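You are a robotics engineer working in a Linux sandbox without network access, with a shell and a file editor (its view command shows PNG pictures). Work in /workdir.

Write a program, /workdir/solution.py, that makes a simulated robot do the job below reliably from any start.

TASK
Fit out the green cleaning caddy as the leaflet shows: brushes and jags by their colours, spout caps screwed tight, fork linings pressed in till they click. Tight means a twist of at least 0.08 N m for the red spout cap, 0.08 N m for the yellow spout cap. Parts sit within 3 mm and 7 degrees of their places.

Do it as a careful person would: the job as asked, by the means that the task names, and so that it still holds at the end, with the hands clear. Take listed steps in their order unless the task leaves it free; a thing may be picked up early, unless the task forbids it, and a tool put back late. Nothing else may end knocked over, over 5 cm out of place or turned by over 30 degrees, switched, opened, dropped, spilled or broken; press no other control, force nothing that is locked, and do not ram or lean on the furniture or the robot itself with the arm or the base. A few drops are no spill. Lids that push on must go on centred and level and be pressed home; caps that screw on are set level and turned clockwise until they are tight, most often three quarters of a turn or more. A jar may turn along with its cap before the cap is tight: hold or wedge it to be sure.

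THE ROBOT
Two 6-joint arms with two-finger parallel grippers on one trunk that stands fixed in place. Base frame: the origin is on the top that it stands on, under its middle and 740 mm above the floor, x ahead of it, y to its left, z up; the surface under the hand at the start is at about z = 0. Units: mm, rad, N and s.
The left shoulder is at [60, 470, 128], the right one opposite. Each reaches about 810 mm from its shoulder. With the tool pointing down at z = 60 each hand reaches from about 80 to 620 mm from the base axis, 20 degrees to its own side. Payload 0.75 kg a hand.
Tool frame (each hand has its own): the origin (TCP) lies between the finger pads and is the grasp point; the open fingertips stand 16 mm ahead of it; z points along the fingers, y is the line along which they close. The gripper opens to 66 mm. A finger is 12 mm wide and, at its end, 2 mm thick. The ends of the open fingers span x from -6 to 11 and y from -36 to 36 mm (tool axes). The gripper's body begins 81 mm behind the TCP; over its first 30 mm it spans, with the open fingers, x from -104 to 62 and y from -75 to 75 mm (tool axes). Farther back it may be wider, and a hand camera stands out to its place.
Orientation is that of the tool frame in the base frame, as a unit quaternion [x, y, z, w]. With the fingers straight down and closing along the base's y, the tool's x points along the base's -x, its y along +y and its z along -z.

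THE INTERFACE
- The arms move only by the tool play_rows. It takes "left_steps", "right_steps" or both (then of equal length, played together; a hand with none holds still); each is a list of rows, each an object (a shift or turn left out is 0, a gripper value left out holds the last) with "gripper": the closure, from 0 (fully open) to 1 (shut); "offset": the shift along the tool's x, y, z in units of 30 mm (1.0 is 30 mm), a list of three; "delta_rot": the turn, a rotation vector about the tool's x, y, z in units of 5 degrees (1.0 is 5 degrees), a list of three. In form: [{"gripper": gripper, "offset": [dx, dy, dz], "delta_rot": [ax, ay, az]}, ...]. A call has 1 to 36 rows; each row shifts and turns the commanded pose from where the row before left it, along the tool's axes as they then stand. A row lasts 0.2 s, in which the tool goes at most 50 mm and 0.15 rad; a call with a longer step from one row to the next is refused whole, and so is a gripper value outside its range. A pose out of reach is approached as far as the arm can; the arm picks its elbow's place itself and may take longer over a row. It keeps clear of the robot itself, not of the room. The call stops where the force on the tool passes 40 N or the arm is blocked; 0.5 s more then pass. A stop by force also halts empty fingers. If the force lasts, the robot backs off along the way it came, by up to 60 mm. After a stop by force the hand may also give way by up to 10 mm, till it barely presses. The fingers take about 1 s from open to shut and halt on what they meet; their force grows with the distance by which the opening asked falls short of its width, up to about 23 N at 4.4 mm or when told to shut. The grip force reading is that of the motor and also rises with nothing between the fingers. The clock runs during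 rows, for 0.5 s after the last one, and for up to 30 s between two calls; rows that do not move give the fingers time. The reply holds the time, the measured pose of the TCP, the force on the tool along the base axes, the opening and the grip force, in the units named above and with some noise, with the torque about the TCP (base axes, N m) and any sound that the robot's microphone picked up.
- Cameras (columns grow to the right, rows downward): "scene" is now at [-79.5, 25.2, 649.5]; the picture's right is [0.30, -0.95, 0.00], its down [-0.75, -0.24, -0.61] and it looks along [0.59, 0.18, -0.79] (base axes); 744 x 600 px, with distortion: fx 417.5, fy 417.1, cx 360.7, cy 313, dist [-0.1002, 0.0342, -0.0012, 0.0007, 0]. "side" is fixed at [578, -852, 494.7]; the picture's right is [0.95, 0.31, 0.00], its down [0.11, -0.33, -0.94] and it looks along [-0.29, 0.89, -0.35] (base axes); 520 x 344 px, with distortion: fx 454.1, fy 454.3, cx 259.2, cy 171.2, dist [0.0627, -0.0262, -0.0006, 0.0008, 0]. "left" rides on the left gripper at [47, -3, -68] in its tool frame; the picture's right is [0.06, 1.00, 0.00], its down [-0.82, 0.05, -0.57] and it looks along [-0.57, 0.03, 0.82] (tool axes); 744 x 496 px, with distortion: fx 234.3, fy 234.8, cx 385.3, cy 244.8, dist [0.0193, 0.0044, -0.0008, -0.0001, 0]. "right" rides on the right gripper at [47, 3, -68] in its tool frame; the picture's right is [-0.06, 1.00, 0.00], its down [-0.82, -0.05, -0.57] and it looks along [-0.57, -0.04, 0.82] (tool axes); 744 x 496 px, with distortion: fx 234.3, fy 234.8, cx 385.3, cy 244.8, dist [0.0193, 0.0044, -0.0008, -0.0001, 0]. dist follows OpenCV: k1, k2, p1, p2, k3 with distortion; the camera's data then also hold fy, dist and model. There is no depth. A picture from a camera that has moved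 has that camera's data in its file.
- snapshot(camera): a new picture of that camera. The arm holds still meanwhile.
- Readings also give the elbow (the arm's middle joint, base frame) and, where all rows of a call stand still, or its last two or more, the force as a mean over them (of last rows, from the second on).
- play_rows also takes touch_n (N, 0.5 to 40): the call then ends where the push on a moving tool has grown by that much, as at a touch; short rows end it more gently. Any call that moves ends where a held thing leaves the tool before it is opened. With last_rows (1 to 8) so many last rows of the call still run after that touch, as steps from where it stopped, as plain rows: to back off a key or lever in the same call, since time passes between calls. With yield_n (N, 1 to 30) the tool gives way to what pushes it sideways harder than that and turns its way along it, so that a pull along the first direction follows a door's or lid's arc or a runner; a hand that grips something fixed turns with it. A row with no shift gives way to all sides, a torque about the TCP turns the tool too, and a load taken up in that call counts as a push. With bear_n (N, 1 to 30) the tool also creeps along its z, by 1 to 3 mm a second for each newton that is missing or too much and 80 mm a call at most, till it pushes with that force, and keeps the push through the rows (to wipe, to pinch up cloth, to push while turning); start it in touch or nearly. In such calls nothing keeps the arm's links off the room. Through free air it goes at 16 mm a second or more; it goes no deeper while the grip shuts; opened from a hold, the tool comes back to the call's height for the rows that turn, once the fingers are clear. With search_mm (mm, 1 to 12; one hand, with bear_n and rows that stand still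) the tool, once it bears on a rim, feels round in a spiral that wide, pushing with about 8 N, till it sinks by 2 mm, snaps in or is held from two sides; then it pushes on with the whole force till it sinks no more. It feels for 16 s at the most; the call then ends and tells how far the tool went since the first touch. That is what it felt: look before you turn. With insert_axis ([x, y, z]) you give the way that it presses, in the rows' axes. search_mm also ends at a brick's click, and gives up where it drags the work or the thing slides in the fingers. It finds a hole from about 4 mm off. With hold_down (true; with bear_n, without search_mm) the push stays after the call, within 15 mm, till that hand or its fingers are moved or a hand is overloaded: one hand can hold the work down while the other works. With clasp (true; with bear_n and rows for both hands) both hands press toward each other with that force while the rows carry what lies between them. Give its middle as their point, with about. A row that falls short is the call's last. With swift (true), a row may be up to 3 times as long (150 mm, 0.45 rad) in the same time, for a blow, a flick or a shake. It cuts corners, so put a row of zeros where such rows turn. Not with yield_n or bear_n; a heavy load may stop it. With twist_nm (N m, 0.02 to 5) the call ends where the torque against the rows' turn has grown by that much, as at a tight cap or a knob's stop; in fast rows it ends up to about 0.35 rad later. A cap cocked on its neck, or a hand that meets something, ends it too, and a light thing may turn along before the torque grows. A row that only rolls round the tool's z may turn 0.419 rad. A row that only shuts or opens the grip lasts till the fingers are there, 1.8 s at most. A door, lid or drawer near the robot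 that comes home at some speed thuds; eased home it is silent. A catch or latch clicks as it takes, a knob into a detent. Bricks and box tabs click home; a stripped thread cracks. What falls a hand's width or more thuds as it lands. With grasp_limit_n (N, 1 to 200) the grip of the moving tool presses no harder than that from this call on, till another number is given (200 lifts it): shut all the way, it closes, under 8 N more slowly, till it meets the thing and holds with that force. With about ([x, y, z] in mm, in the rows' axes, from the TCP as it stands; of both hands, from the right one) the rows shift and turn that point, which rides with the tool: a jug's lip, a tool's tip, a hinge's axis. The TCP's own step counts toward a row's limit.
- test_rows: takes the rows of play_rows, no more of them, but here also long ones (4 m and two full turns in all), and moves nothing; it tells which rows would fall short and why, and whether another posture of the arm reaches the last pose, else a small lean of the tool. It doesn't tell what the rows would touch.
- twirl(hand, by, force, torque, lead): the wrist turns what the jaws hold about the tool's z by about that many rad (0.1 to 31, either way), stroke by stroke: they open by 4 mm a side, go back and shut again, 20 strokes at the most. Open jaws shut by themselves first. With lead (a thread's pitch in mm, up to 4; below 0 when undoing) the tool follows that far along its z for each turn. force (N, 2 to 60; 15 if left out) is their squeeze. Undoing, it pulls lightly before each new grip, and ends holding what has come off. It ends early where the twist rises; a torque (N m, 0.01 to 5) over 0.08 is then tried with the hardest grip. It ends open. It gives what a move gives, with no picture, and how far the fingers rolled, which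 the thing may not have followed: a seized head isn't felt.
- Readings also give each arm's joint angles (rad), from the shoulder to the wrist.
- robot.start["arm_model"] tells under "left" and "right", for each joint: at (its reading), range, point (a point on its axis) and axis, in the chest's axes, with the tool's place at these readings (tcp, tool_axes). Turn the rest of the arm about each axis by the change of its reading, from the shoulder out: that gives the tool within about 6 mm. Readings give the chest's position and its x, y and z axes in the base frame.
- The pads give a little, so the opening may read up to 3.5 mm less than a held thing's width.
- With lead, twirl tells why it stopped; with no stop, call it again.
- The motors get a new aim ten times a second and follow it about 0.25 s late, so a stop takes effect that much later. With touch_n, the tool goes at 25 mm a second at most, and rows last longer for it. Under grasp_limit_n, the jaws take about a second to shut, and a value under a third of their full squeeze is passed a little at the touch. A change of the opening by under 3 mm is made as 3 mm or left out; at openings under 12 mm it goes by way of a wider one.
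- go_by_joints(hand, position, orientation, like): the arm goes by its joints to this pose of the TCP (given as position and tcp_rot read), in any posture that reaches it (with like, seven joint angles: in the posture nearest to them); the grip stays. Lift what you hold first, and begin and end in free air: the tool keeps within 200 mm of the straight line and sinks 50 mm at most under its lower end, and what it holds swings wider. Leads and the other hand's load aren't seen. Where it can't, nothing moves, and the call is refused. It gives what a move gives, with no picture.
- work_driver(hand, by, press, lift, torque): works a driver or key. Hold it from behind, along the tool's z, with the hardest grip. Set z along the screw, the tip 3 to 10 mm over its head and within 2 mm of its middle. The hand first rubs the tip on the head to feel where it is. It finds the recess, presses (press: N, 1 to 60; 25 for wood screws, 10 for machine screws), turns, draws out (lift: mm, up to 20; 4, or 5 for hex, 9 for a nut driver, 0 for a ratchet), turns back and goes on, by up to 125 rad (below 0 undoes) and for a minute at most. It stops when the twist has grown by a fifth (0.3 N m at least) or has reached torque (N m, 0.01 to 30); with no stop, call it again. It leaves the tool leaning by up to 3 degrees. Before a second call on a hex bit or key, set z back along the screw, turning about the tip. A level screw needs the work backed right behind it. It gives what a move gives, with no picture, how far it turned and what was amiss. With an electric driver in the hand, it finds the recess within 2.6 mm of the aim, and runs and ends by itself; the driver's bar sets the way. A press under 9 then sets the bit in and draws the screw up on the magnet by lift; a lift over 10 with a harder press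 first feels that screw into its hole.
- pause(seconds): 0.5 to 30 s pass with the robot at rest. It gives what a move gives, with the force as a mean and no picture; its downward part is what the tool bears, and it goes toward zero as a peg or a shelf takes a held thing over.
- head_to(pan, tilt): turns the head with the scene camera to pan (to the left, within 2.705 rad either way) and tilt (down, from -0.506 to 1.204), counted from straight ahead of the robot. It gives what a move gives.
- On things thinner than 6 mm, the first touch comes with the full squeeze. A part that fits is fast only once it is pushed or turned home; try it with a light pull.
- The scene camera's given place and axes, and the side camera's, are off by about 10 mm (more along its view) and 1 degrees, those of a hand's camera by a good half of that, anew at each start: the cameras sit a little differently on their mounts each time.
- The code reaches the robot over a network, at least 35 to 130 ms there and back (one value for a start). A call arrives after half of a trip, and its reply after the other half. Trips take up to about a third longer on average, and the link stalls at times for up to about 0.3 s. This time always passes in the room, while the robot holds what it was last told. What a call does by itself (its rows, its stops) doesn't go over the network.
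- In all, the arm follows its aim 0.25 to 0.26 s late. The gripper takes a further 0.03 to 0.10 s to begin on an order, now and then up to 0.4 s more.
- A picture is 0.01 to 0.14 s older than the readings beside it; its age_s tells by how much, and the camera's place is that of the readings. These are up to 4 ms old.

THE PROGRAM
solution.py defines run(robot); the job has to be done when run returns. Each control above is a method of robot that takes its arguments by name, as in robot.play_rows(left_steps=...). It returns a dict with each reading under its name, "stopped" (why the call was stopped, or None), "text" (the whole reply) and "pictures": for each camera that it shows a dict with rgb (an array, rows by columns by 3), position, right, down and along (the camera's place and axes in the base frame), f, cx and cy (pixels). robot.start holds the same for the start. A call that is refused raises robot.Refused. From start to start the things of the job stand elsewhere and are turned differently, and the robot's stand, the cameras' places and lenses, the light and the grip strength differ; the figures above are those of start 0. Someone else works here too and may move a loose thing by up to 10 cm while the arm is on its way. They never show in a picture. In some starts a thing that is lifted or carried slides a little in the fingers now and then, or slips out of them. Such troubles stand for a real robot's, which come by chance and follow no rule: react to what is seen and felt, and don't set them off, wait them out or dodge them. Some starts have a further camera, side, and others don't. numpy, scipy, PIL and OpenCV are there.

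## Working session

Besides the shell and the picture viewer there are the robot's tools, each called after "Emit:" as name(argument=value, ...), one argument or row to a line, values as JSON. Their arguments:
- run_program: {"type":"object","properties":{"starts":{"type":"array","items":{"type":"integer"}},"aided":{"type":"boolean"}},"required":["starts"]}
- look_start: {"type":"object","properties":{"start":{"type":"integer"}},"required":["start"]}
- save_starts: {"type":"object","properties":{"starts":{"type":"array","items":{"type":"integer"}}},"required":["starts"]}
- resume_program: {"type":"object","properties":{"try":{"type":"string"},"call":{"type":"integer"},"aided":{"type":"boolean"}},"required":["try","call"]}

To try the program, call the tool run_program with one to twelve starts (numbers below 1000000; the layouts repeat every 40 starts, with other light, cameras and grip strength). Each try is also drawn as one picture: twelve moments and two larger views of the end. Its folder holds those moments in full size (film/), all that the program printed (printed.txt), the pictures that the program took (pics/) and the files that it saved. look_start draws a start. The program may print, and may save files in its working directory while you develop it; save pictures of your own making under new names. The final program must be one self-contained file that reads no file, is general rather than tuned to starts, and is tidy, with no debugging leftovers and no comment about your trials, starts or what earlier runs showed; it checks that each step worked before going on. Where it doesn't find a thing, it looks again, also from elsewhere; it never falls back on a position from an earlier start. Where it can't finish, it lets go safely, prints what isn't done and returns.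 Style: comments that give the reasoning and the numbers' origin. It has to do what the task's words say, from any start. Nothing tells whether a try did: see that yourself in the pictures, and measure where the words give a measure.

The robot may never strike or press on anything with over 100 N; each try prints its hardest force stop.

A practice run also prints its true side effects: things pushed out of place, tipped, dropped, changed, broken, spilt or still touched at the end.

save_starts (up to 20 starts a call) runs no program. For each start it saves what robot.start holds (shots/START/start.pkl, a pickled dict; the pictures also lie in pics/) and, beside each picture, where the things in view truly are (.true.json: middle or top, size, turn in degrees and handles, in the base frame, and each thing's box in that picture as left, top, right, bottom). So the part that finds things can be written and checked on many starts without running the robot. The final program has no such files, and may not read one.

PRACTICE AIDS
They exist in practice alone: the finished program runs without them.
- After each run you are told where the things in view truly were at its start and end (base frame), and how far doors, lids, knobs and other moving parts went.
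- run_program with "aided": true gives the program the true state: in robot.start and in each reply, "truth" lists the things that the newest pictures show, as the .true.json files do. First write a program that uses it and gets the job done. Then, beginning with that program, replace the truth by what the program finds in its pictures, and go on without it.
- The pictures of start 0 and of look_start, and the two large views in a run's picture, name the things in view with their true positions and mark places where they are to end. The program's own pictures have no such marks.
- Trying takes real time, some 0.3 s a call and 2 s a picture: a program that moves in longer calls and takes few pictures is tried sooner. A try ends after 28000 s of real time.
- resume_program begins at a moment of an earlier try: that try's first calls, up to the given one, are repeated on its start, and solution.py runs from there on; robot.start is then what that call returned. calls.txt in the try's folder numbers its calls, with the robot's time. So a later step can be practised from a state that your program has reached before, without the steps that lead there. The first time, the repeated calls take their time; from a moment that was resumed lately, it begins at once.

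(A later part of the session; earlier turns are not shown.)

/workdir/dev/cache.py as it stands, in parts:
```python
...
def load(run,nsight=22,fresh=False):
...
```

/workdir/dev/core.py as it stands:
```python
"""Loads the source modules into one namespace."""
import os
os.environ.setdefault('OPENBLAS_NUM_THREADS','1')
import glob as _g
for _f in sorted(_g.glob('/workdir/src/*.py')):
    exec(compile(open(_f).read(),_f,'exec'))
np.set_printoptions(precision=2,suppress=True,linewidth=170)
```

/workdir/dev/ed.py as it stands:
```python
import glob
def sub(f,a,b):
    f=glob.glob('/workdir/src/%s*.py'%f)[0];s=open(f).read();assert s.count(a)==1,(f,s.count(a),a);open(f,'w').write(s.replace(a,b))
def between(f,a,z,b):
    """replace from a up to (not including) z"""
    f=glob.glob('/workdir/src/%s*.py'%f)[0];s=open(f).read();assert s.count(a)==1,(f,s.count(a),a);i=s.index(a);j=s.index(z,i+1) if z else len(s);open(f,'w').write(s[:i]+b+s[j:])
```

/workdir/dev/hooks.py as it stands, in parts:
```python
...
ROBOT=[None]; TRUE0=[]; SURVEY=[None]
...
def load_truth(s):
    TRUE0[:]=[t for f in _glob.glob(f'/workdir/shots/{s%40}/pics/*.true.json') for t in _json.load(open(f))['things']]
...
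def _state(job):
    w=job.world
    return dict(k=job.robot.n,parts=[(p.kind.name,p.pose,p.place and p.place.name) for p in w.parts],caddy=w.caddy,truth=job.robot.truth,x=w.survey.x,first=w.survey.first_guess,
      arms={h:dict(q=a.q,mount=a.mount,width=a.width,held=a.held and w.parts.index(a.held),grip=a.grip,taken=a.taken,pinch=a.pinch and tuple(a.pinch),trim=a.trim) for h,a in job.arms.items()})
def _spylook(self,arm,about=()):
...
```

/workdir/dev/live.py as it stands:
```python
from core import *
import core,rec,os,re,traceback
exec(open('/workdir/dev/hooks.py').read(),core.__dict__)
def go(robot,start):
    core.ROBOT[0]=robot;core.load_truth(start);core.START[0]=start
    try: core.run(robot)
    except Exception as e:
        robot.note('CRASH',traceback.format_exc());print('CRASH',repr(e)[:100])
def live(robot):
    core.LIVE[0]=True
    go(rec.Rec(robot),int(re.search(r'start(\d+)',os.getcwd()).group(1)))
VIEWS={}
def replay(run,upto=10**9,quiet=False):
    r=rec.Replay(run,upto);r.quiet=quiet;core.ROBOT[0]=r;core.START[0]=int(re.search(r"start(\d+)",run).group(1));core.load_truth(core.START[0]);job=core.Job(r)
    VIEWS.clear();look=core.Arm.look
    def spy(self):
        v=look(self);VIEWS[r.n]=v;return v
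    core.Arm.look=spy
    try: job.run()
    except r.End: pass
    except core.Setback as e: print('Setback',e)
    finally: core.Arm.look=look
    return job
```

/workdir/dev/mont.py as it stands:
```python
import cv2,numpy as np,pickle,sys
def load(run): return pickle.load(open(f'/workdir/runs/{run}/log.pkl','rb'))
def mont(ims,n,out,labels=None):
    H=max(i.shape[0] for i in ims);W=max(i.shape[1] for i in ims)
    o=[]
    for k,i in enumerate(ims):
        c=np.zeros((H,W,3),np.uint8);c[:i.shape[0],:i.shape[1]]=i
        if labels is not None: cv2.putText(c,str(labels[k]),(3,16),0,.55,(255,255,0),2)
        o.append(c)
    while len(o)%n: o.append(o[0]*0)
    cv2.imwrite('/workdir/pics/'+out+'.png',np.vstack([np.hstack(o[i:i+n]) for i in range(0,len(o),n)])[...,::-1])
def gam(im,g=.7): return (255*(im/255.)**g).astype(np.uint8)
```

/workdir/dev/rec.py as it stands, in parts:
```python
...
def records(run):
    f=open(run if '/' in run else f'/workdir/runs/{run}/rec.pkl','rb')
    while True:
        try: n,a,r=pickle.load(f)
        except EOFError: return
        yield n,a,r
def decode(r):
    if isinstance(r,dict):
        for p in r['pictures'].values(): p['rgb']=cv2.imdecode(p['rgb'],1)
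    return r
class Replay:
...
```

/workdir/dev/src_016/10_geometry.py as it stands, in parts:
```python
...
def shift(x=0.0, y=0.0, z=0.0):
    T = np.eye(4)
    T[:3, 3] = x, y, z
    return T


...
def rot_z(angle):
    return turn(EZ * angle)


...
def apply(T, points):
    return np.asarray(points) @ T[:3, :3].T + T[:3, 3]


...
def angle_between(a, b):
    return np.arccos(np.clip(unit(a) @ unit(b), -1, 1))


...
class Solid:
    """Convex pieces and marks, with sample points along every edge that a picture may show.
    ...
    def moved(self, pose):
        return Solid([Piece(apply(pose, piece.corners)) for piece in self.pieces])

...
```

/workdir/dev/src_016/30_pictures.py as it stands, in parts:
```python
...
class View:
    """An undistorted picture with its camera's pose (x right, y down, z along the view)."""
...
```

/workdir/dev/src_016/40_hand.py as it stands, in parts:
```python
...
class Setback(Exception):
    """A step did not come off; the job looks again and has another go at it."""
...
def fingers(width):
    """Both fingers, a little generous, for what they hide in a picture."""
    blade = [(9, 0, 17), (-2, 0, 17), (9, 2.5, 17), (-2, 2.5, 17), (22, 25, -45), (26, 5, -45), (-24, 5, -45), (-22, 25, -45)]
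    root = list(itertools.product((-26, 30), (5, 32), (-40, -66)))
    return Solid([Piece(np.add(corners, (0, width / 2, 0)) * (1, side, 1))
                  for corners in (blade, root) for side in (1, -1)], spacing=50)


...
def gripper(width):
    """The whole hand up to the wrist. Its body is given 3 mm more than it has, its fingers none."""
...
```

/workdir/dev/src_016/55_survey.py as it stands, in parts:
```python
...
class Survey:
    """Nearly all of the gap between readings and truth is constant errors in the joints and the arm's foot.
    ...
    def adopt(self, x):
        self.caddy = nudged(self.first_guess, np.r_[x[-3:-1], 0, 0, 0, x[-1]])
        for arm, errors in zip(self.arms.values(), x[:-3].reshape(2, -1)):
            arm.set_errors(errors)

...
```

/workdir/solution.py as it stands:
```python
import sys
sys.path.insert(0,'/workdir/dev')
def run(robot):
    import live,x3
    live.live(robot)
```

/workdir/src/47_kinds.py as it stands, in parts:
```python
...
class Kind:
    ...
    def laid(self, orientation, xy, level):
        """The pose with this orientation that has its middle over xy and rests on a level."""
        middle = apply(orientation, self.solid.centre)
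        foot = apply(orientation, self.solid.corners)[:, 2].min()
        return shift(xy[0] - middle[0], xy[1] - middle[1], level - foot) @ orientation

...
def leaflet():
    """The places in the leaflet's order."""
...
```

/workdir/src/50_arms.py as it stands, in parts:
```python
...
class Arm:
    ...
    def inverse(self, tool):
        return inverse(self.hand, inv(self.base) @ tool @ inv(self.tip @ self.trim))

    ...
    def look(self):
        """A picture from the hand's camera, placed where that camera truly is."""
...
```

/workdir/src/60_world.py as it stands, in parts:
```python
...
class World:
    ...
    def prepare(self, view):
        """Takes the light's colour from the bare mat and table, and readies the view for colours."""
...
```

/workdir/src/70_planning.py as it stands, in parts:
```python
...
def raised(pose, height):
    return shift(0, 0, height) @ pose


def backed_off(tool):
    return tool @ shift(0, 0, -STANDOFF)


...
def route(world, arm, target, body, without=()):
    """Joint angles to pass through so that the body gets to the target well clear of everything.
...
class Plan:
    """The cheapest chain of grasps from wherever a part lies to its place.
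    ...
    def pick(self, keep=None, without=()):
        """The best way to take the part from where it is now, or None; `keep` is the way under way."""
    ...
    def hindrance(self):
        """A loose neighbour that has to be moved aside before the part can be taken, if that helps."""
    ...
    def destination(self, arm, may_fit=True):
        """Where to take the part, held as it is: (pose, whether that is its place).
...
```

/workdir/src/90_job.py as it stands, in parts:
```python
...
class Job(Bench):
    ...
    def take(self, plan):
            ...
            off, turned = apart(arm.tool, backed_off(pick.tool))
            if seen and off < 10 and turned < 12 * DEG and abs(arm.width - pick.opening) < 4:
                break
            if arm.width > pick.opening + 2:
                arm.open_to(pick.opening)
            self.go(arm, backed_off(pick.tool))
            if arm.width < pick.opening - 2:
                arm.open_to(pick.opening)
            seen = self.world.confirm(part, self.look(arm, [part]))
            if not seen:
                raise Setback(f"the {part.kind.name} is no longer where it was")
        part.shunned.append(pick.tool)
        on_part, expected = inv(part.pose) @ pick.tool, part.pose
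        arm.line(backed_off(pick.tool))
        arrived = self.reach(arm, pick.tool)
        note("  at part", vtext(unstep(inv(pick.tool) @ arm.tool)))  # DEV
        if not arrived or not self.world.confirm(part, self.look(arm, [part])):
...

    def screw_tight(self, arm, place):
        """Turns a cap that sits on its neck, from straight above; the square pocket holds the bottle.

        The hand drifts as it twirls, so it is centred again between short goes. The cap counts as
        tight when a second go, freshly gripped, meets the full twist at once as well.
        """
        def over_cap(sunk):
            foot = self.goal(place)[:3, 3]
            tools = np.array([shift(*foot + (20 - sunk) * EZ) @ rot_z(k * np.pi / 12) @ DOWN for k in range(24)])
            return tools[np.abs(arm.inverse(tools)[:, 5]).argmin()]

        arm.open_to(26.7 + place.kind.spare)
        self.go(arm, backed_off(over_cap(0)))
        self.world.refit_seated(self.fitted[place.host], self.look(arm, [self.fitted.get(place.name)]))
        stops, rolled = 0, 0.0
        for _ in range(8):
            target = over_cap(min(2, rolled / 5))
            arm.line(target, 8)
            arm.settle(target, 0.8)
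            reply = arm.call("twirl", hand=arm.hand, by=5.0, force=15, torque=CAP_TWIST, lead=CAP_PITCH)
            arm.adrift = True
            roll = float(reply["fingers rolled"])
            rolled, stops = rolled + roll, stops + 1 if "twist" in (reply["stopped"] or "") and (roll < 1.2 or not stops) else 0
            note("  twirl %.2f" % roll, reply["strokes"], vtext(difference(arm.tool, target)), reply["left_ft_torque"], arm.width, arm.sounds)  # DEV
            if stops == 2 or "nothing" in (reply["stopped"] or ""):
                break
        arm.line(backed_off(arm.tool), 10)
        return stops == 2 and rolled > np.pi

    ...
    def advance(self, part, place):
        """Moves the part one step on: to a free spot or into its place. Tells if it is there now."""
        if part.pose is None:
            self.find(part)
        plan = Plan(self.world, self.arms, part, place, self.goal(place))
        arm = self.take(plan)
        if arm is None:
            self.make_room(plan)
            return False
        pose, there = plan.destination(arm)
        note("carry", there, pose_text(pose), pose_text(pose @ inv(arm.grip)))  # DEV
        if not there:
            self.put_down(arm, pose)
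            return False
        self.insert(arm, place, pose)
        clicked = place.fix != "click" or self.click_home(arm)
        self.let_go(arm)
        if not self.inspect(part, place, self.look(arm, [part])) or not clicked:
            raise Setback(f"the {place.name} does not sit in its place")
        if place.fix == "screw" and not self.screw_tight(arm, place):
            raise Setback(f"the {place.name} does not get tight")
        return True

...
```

```bash
cd /workdir/dev; cat > e2.py <<'E'
from ed import *
sub('90','def screw_tight(self, arm, place):','def screw_tight(self, arm, part, place):')
sub('90','self.look(arm, [self.fitted.get(place.name)])','self.look(arm, [part])')
sub('90','self.screw_tight(arm, place)','self.screw_tight(arm, part, place)')
sub('90','''            rolled, stops = rolled + roll, stops + 1 if "twist" in (reply["stopped"] or "") and (roll < 1.2 or not stops) else 0
''','''            rolled += roll
            stops = 1 + stops * (roll < 1.2) if "twist" in (reply["stopped"] or "") else 0
''')
E
python3 e2.py
cat > vw.py <<'E'
from viz import *
import types,rec,pickle,core
KINDS={p.kind.name:p.kind for p in leaflet()}
def states(run):
    f=open(f'/workdir/runs/{run}/views.pkl','rb')
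    while True:
        try: yield pickle.load(f)
        except EOFError: return
def views(run,test=lambda d:True):
    A={h:types.SimpleNamespace(hand=h) for h in HANDS};D={d['k']:d for d in states(run) if test(d)}
    for k,(n,a,r) in enumerate(rec.records(run)):
        if k not in D: continue
        d=D[k];v=View(rec.decode(r)['pictures'][d['hand']])
        v.__dict__.update(d);v.arm=A[d['hand']];v.blockers=[(fingers(round(v.width)),inv(v.mount))];v.run=run;v.state=d
        yield v
def pose_in(v,name):
    if v.held==name: return v.tool@v.grip
    L=[P for n,P,_ in v.parts if n==name and P is not None]
    return min(L,key=lambda P:np.linalg.norm(P[:3,3]-v.tool[:3,3])) if L else None
def others(v,name=None):
    P0=pose_in(v,name) if name else None
    return [(KINDS[n].solid,P) for n,P,_ in v.parts if P is not None and P is not P0]+([(KINDS[v.held].solid,v.tool@v.grip)] if v.held and v.held!=name else [])
def job_at(run,k):
    """a Job as it was at the last picture up to call k"""
    import live
    d=[d for d in states(run) if d['k']<=k][-1];r=rec.Replay(run);r.n=d['k'];r.truth=d['truth'];core.ROBOT[0]=r;core.load_truth(int(run.split('start')[1]))
    job=core.Job(r);S=core.Survey(job.arms,d['first']);S.x=d['x'];S.adopt(S.x);W=job.world=core.World(S,list(core.leaflet()));W.surveyed=True
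    PL={p.name:p for p in W.places}
    for p,(n,P,pl) in zip(W.parts,d['parts']):
        p.pose=P;p.place=PL.get(pl)
        if pl: job.fitted[pl]=p
    for h,a in d['arms'].items():
        A=job.arms[h];A.q,A.mount,A.width,A.grip,A.taken,A.trim=a['q'],a['mount'],a['width'],a['grip'],a['taken'],a['trim']
        A.held=None if a['held'] is None else W.parts[a['held']];A.pinch=a['pinch'] and core.Pinch(*a['pinch'])
    job.PL=PL
    return job
def view_at(job,run,k):
    v=next(views(run,lambda d:d['k']==k));v.arm=job.arms[v.hand];return job.world.prepare(v)
E
sed -i "s/held=a.held and w.parts.index(a.held)/held=w.parts.index(a.held) if a.held else None/" hooks.py
cat > t2.py <<'E'
"""planner on the true layouts"""
from core import *
import time,sys,types,json,glob,rec,live,core
NAMES={'three colour tip block':BLOCK,'patch tin':TIN,'brass rod guide':GUIDE,'wooden rod handle':HANDLE,'caddy fork':FORK,'orange fork lining':LINING,'square solvent bottle':SOLVENT,'square oil bottle':OIL,'red spout cap':RED_CAP,'yellow spout cap':YELLOW_CAP}
for c in JAGS: NAMES[c+' bore brush']=BRUSHES[c];NAMES[c+' patch jag']=JAGS[c]
def truth(s): return list({(t['name'],tuple(t['centre'])):t for f in glob.glob(f'/workdir/shots/{s}/pics/*.true.json') for t in json.load(open(f))['things']}.values())
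def caddy_of(s): return shift(310,190+min(t['centre'][1] for t in truth(s) if t['name']=='caddy fork')-425,0)
def world_of(s):
    C=caddy_of(s);A={h:Arm(rec.Replay('016_start40'),h) for h in HANDS};W=World(types.SimpleNamespace(caddy=C,arms=A),list(leaflet()));W.surveyed=True
    for t in truth(s):
        k=NAMES[t['name']];p=next(p for p in W.parts if p.kind is k and p.pose is None)
        R=rot_z(t['yaw']*DEG)@(rot_z(np.pi/2) if k in(BLOCK,FORK,LINING) else np.eye(4))
        if t['tilt']>45: R=R@(FLAT if k is LINING else ON_SIDE)
        p.pose=shift(*(t['centre']-apply(R,k.solid.centre)))@R
    for k,xy in((RED_CAP,(60,-240)),(YELLOW_CAP,(10,-290)),(LINING,(170,400))):
        for p in W.parts:
            if p.kind is k and p.pose is None: p.pose=C@k.laid(rot_z(s)@(FLAT if k is LINING else ON_SIDE),xy,12)
    return W,A
def desc(T): return '(%d,%d,%d t%d)'%(*T[:3,3],np.degrees(angle_between(T[:3,2],-EZ)))
if __name__=='__main__':
  for s in map(int,sys.argv[1:]):
    W,A=world_of(s);done={};t0=time.time();tr=0
    def home(h): A[h].q=inverse(h,shift(330,SHOULDER[h][1],280)@DOWN)
    for pl in W.places:
        part=next(p for p in W.parts if p.kind is pl.kind and p.place is None);goal=(done[pl.host].pose if pl.host else W.caddy)@pl.pose;t=time.time();o=[]
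        try:
            for n in range(5):
                plan=Plan(W,A,part,pl,goal);pk=plan.pick()
                if pk is None:
                    h=plan.hindrance()
                    if h is None: raise Setback('no grasp')
                    p2=Plan(W,A,h);pk=p2.pick();pk.arm.grip,pk.arm.pinch=inv(pk.grasp.tool),pk.grasp.pinch;h.pose=p2.destination(pk.arm)[0];o.append('moved '+h.kind.name);continue
                tot,arm,g,tool,op=pk
                r=route(W,arm,backed_off(tool),gripper(op));arm.grip,arm.pinch=inv(g.tool),g.pinch
                dest,fin=plan.destination(arm)
                arm.q=inverse(arm.hand,raised(tool,part.kind.sunk+18))
                body=Solid(gripper(g.pinch.width).pieces+part.kind.solid.moved(inv(g.tool)).pieces)
                r2=route(W,arm,raised(dest,pl.depth+9 if fin else 20)@g.tool,body,[part])
                o.append('%s%s>%s c%.1f z%d'%(arm.hand[0],desc(tool),desc(dest@g.tool),tot,g.pinch.point[2]))
                part.pose=dest;arm.q=inverse(arm.hand,backed_off(dest@g.tool))
                if arm.hand=='right': home('right')
                if fin: break
        except Setback as e: o.append('FAIL '+str(e));home('left')
        part.pose=goal;part.place=pl;done[pl.name]=part
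        if len(sys.argv)<3 or 'FAIL' in o[-1] or len(o)>2: print(s,pl.name,' | '.join(o),'%.1fs'%(time.time()-t),flush=True)
E
python3 t2.py 0; (python3 t2.py $(seq 1 20) > /tmp/a.txt 2>&1 & python3 t2.py $(seq 21 39) > /tmp/b.txt 2>&1; wait); cat /tmp/a.txt /tmp/b.txt | cut -c1-220
```

```text
0 tip block l(229,493,54 t0)>(278,268,64 t0) c2.1 z32 0.2s
0 brass guide r(535,-140,20 t45)>(94,0,20 t45) c11.1 z11 | l(94,2,20 t45)>(347,232,62 t45) c4.4 z11 1.5s
0 patch tin l(172,107,40 t0)>(277,162,62 t0) c1.4 z24 0.2s
0 red jag l(454,52,50 t0)>(266,300,80 t0) c3.8 z20 0.5s
0 yellow jag l(457,216,50 t0)>(266,265,80 t0) c2.4 z20 0.6s
0 blue jag l(457,272,50 t0)>(264,232,80 t0) c2.4 z20 0.6s
0 red brush l(457,159,50 t0)>(296,300,80 t0) c2.4 z20 0.6s
0 yellow brush l(454,330,50 t14)>(293,264,80 t14) c3.8 z20 0.7s
0 blue brush l(454,106,50 t14)>(293,229,80 t14) c3.8 z20 0.6s
0 solvent bottle l(230,-71,77 t14)>(348,150,83 t14) c0.7 z54 1.1s
0 oil bottle r(476,-185,71 t30)>(132,0,59 t30) c5.5 z49 | l(132,0,59 t30)>(282,88,77 t30) c1.3 z49 1.3s
0 red cap r(365,-50,34 t14)>(145,-60,22 t14) c6.7 z10 | l(147,-60,20 t29)>(354,153,114 t59) c2.7 z10 1.1s
0 yellow cap r(315,-100,34 t14)>(145,-60,22 t14) c7.1 z10 | l(147,-60,20 t29)>(278,94,108 t59) c3.3 z10 1.1s
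0 rod handle l(408,-198,92 t59)>(348,301,96 t59) c5.1 z69 0.7s
0 left fork l(450,425,106 t14)>(315,352,111 t14) c1.7 z83 0.1s
0 right fork l(450,495,106 t14)>(304,28,111 t14) c1.7 z83 0.1s
0 left lining l(455,574,42 t14)>(310,465,41 t14) c3.8 z21 | l(313,460,36 t0)>(313,352,144 t0) c0.1 z14 1.0s
0 right lining l(370,574,42 t14)>(311,534,41 t14) c3.8 z21 | l(312,540,36 t0)>(307,28,144 t0) c0.1 z14 0.8s
1 tip block FAIL no grasp 0.1s
1 oil bottle FAIL no grasp 1.0s
1 left lining l(483,569,33 t14)>(325,444,33 t14) c15.8 z21 | l(331,438,34 t0)>(331,441,34 t0) c11.2 z21 | l(342,452,31 t29)>(131,6,39 t59) c6.7 z32 | l(132,0,24 t30)>(312,352,144 t30) c1.4 z14 4.5s
1 right lining l(383,557,35 t0)>(306,541,34 t0) c9.0 z21 | l(316,536,31 t29)>(313,533,40 t59) c5.2 z21 | l(312,541,36 t0)>(307,28,144 t0) c0.1 z14 2.0s
2 left lining l(518,559,30 t14)>(114,162,21 t14) c11.8 z21 | l(113,162,21 t45)>(112,168,25 t44) c7.1 z21 | l(115,158,22 t14)>(315,352,142 t14) c1.1 z14 4.2s
2 right lining l(353,517,35 t0)>(306,541,34 t0) c8.9 z21 | l(316,536,31 t29)>(313,533,40 t59) c5.2 z21 | l(312,541,36 t0)>(307,28,144 t0) c0.1 z14 2.4s
3 solvent bottle FAIL no grasp 0.8s
3 oil bottle FAIL no grasp 0.8s
3 left lining l(406,636,33 t14)>(246,-34,33 t14) c8.9 z21 | r(252,-43,33 t45)>(258,-42,37 t44) c4.9 z21 | l(249,-42,36 t0)>(313,402,144 t0) c0.1 z14 2.0s
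4 left lining l(475,569,35 t0)>(307,457,34 t0) c11.2 z21 | l(322,472,31 t29)>(131,6,39 t59) c6.7 z32 | l(132,0,24 t30)>(312,352,144 t30) c1.4 z14 3.3s
4 right lining l(363,555,35 t0)>(306,541,34 t0) c9.0 z21 | l(316,536,31 t29)>(313,533,40 t59) c5.2 z21 | l(312,541,36 t0)>(307,28,144 t0) c0.1 z14 2.1s
5 right lining l(330,593,33 t14)>(304,541,33 t14) c12.1 z21 | l(316,538,31 t29)>(313,533,40 t59) c5.2 z21 | l(312,541,36 t0)>(307,28,144 t0) c0.1 z14 2.2s
6 right lining l(390,539,35 t0)>(311,537,34 t0) c11.0 z21 | l(313,533,31 t29)>(313,533,40 t59) c5.2 z21 | l(312,541,36 t0)>(307,28,144 t0) c0.1 z14 1.8s
7 left lining l(454,601,32 t29)>(334,447,31 t29) c16.3 z21 | l(326,433,34 t0)>(324,445,34 t0) c11.8 z32 | l(317,452,31 t29)>(131,6,39 t59) c7.4 z32 | l(132,0,24 t30)>(312,352,144 t30) c1.4 z14 4.3s
7 right lining l(371,544,35 t0)>(316,536,34 t0) c9.6 z32 | l(316,536,31 t29)>(313,533,40 t59) c5.2 z21 | l(312,541,36 t0)>(307,28,144 t0) c0.1 z14 2.0s
8 left lining moved fork lining | l(476,648,34 t45)>(295,578,33 t45) c12.1 z21 | l(283,581,31 t29)>(297,580,40 t59) c6.0 z21 | l(290,577,36 t0)>(313,402,144 t0) c0.2 z14 4.0s
10 oil bottle FAIL no grasp 0.0s
10 left lining l(493,562,35 t0)>(312,481,34 t0) c8.8 z21 | l(313,482,33 t45)>(317,484,37 t44) c5.3 z21 | l(308,482,36 t0)>(313,352,144 t0) c0.3 z14 2.0s
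10 right lining l(330,603,32 t29)>(312,539,31 t29) c13.0 z32 | l(316,538,31 t29)>(313,533,40 t59) c5.2 z21 | l(312,541,36 t0)>(307,28,144 t0) c0.1 z14 3.1s
11 right lining l(364,604,32 t29)>(312,539,31 t29) c13.0 z32 | l(316,538,31 t29)>(313,533,40 t59) c5.2 z21 | l(312,541,36 t0)>(307,28,144 t0) c0.1 z14 3.2s
12 solvent bottle FAIL no grasp 0.1s
12 left lining l(484,617,33 t14)>(246,-34,33 t14) c9.0 z21 | r(252,-43,33 t45)>(258,-42,37 t44) c4.9 z21 | l(249,-42,36 t0)>(313,402,144 t0) c0.1 z14 2.1s
13 solvent bottle r(566,-205,29 t29)>(115,194,62 t59) c5.4 z54 | FAIL there is no clear way 3.2s
13 left lining FAIL no grasp 0.1s
14 right lining FAIL no grasp 0.0s
15 left lining l(484,560,33 t14)>(304,458,33 t14) c13.4 z21 | l(327,464,31 t29)>(131,6,39 t59) c6.6 z32 | l(132,0,24 t30)>(312,352,144 t30) c1.4 z14 3.5s
16 brass guide FAIL no grasp 0.4s
16 left lining l(474,554,35 t0)>(307,457,34 t0) c10.5 z21 | l(322,472,31 t29)>(131,6,39 t59) c6.7 z32 | l(132,0,24 t30)>(312,352,144 t30) c1.4 z14 2.5s
16 right lining l(349,550,35 t0)>(306,541,34 t0) c9.1 z21 | l(316,536,31 t29)>(313,533,40 t59) c5.2 z21 | l(312,541,36 t0)>(307,28,144 t0) c0.1 z14 1.7s
17 solvent bottle FAIL no grasp 0.7s
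17 left lining FAIL no grasp 0.0s
17 right lining l(370,556,35 t0)>(306,541,34 t0) c9.0 z21 | l(316,536,31 t29)>(313,533,40 t59) c5.2 z21 | l(312,541,36 t0)>(307,28,144 t0) c0.1 z14 1.8s
18 left lining l(477,517,35 t0)>(306,418,34 t0) c10.8 z21 | l(325,428,31 t29)>(131,66,39 t59) c7.1 z32 | l(132,59,24 t30)>(312,302,144 t30) c1.4 z14 2.7s
19 solvent bottle FAIL no grasp 0.8s
19 right lining l(345,557,35 t14)>(309,540,34 t14) c9.8 z21 | l(316,538,31 t29)>(313,533,40 t59) c5.2 z21 | l(312,541,36 t0)>(307,28,144 t0) c0.1 z14 1.7s
20 left lining l(423,665,35 t14)>(252,-10,34 t14) c10.3 z32 | r(251,-4,33 t45)>(258,-2,37 t44) c4.9 z21 | l(249,-2,36 t0)>(313,452,144 t0) c0.1 z14 1.8s
21 left lining l(438,643,32 t29)>(257,-37,31 t29) c13.8 z21 | r(253,-39,34 t0)>(249,-36,34 t0) c8.6 z21 | r(251,-44,33 t45)>(258,-42,37 t44) c4.9 z21 | l(249,-42,36 t0)>(313,402,144 t0) c0.1 z14 3.0s
22 left lining FAIL no grasp 0.1s
22 right lining FAIL there is no clear way 3.6s
23 oil bottle FAIL no grasp 0.0s
23 right lining l(352,533,35 t0)>(311,537,34 t0) c9.1 z21 | l(313,533,31 t29)>(313,533,40 t59) c5.2 z21 | l(312,541,36 t0)>(307,28,144 t0) c0.1 z14 1.9s
24 left lining FAIL no grasp 0.0s
27 left lining l(463,555,35 t0)>(137,221,22 t0) c18.3 z32 | l(129,219,22 t14)>(109,159,22 t14) c11.3 z21 | l(113,162,21 t45)>(112,168,25 t44) c7.1 z21 | l(115,158,22 t14)>(315,352,142 t14) c1.1 z14 2.9s
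28 left lining l(472,681,33 t14)>(248,5,33 t14) c9.0 z21 | r(251,-4,33 t45)>(258,-2,37 t44) c4.9 z21 | l(249,-2,36 t0)>(313,452,144 t0) c0.1 z14 2.6s
28 right lining FAIL no grasp 0.0s
29 left lining l(487,690,32 t29)>(302,4,31 t29) c10.4 z21 | r(313,-2,33 t45)>(258,-2,37 t44) c4.9 z21 | l(249,-2,36 t0)>(313,452,144 t0) c0.1 z14 1.8s
30 solvent bottle FAIL no grasp 0.1s
30 left lining l(483,577,33 t14)>(304,458,33 t14) c12.8 z21 | l(327,464,31 t29)>(131,6,39 t59) c6.6 z32 | l(132,0,24 t30)>(312,352,144 t30) c1.4 z14 3.7s
33 solvent bottle FAIL no grasp 0.8s
36 left lining l(493,526,32 t29)>(317,422,31 t29) c14.7 z21 | FAIL there is no clear way 3.0s
36 right lining l(401,532,32 t29)>(317,422,31 t29) c13.7 z21 | FAIL there is no clear way 2.8s
38 solvent bottle FAIL no grasp 0.1s
39 solvent bottle FAIL no grasp 0.6s
39 left lining l(474,700,32 t29)>(241,640,31 t29) c10.1 z21 | l(254,640,33 t45)>(258,2,37 t44) c5.0 z21 | l(250,-2,36 t0)>(313,452,144 t0) c0.1 z14 2.3s
39 right lining FAIL no grasp 0.0s
```

```bash
cd /workdir; cp dev/solution_live.py solution.py; echo '{}' > dev/only.json; cat solution.py; free -m | head -2
```

```text
import sys
sys.path.insert(0,'/workdir/dev')
import live
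def run(robot): live.live(robot)
               total        used        free      shared  buff/cache   available
Mem:            3984         362        3536          13         319        3622
```

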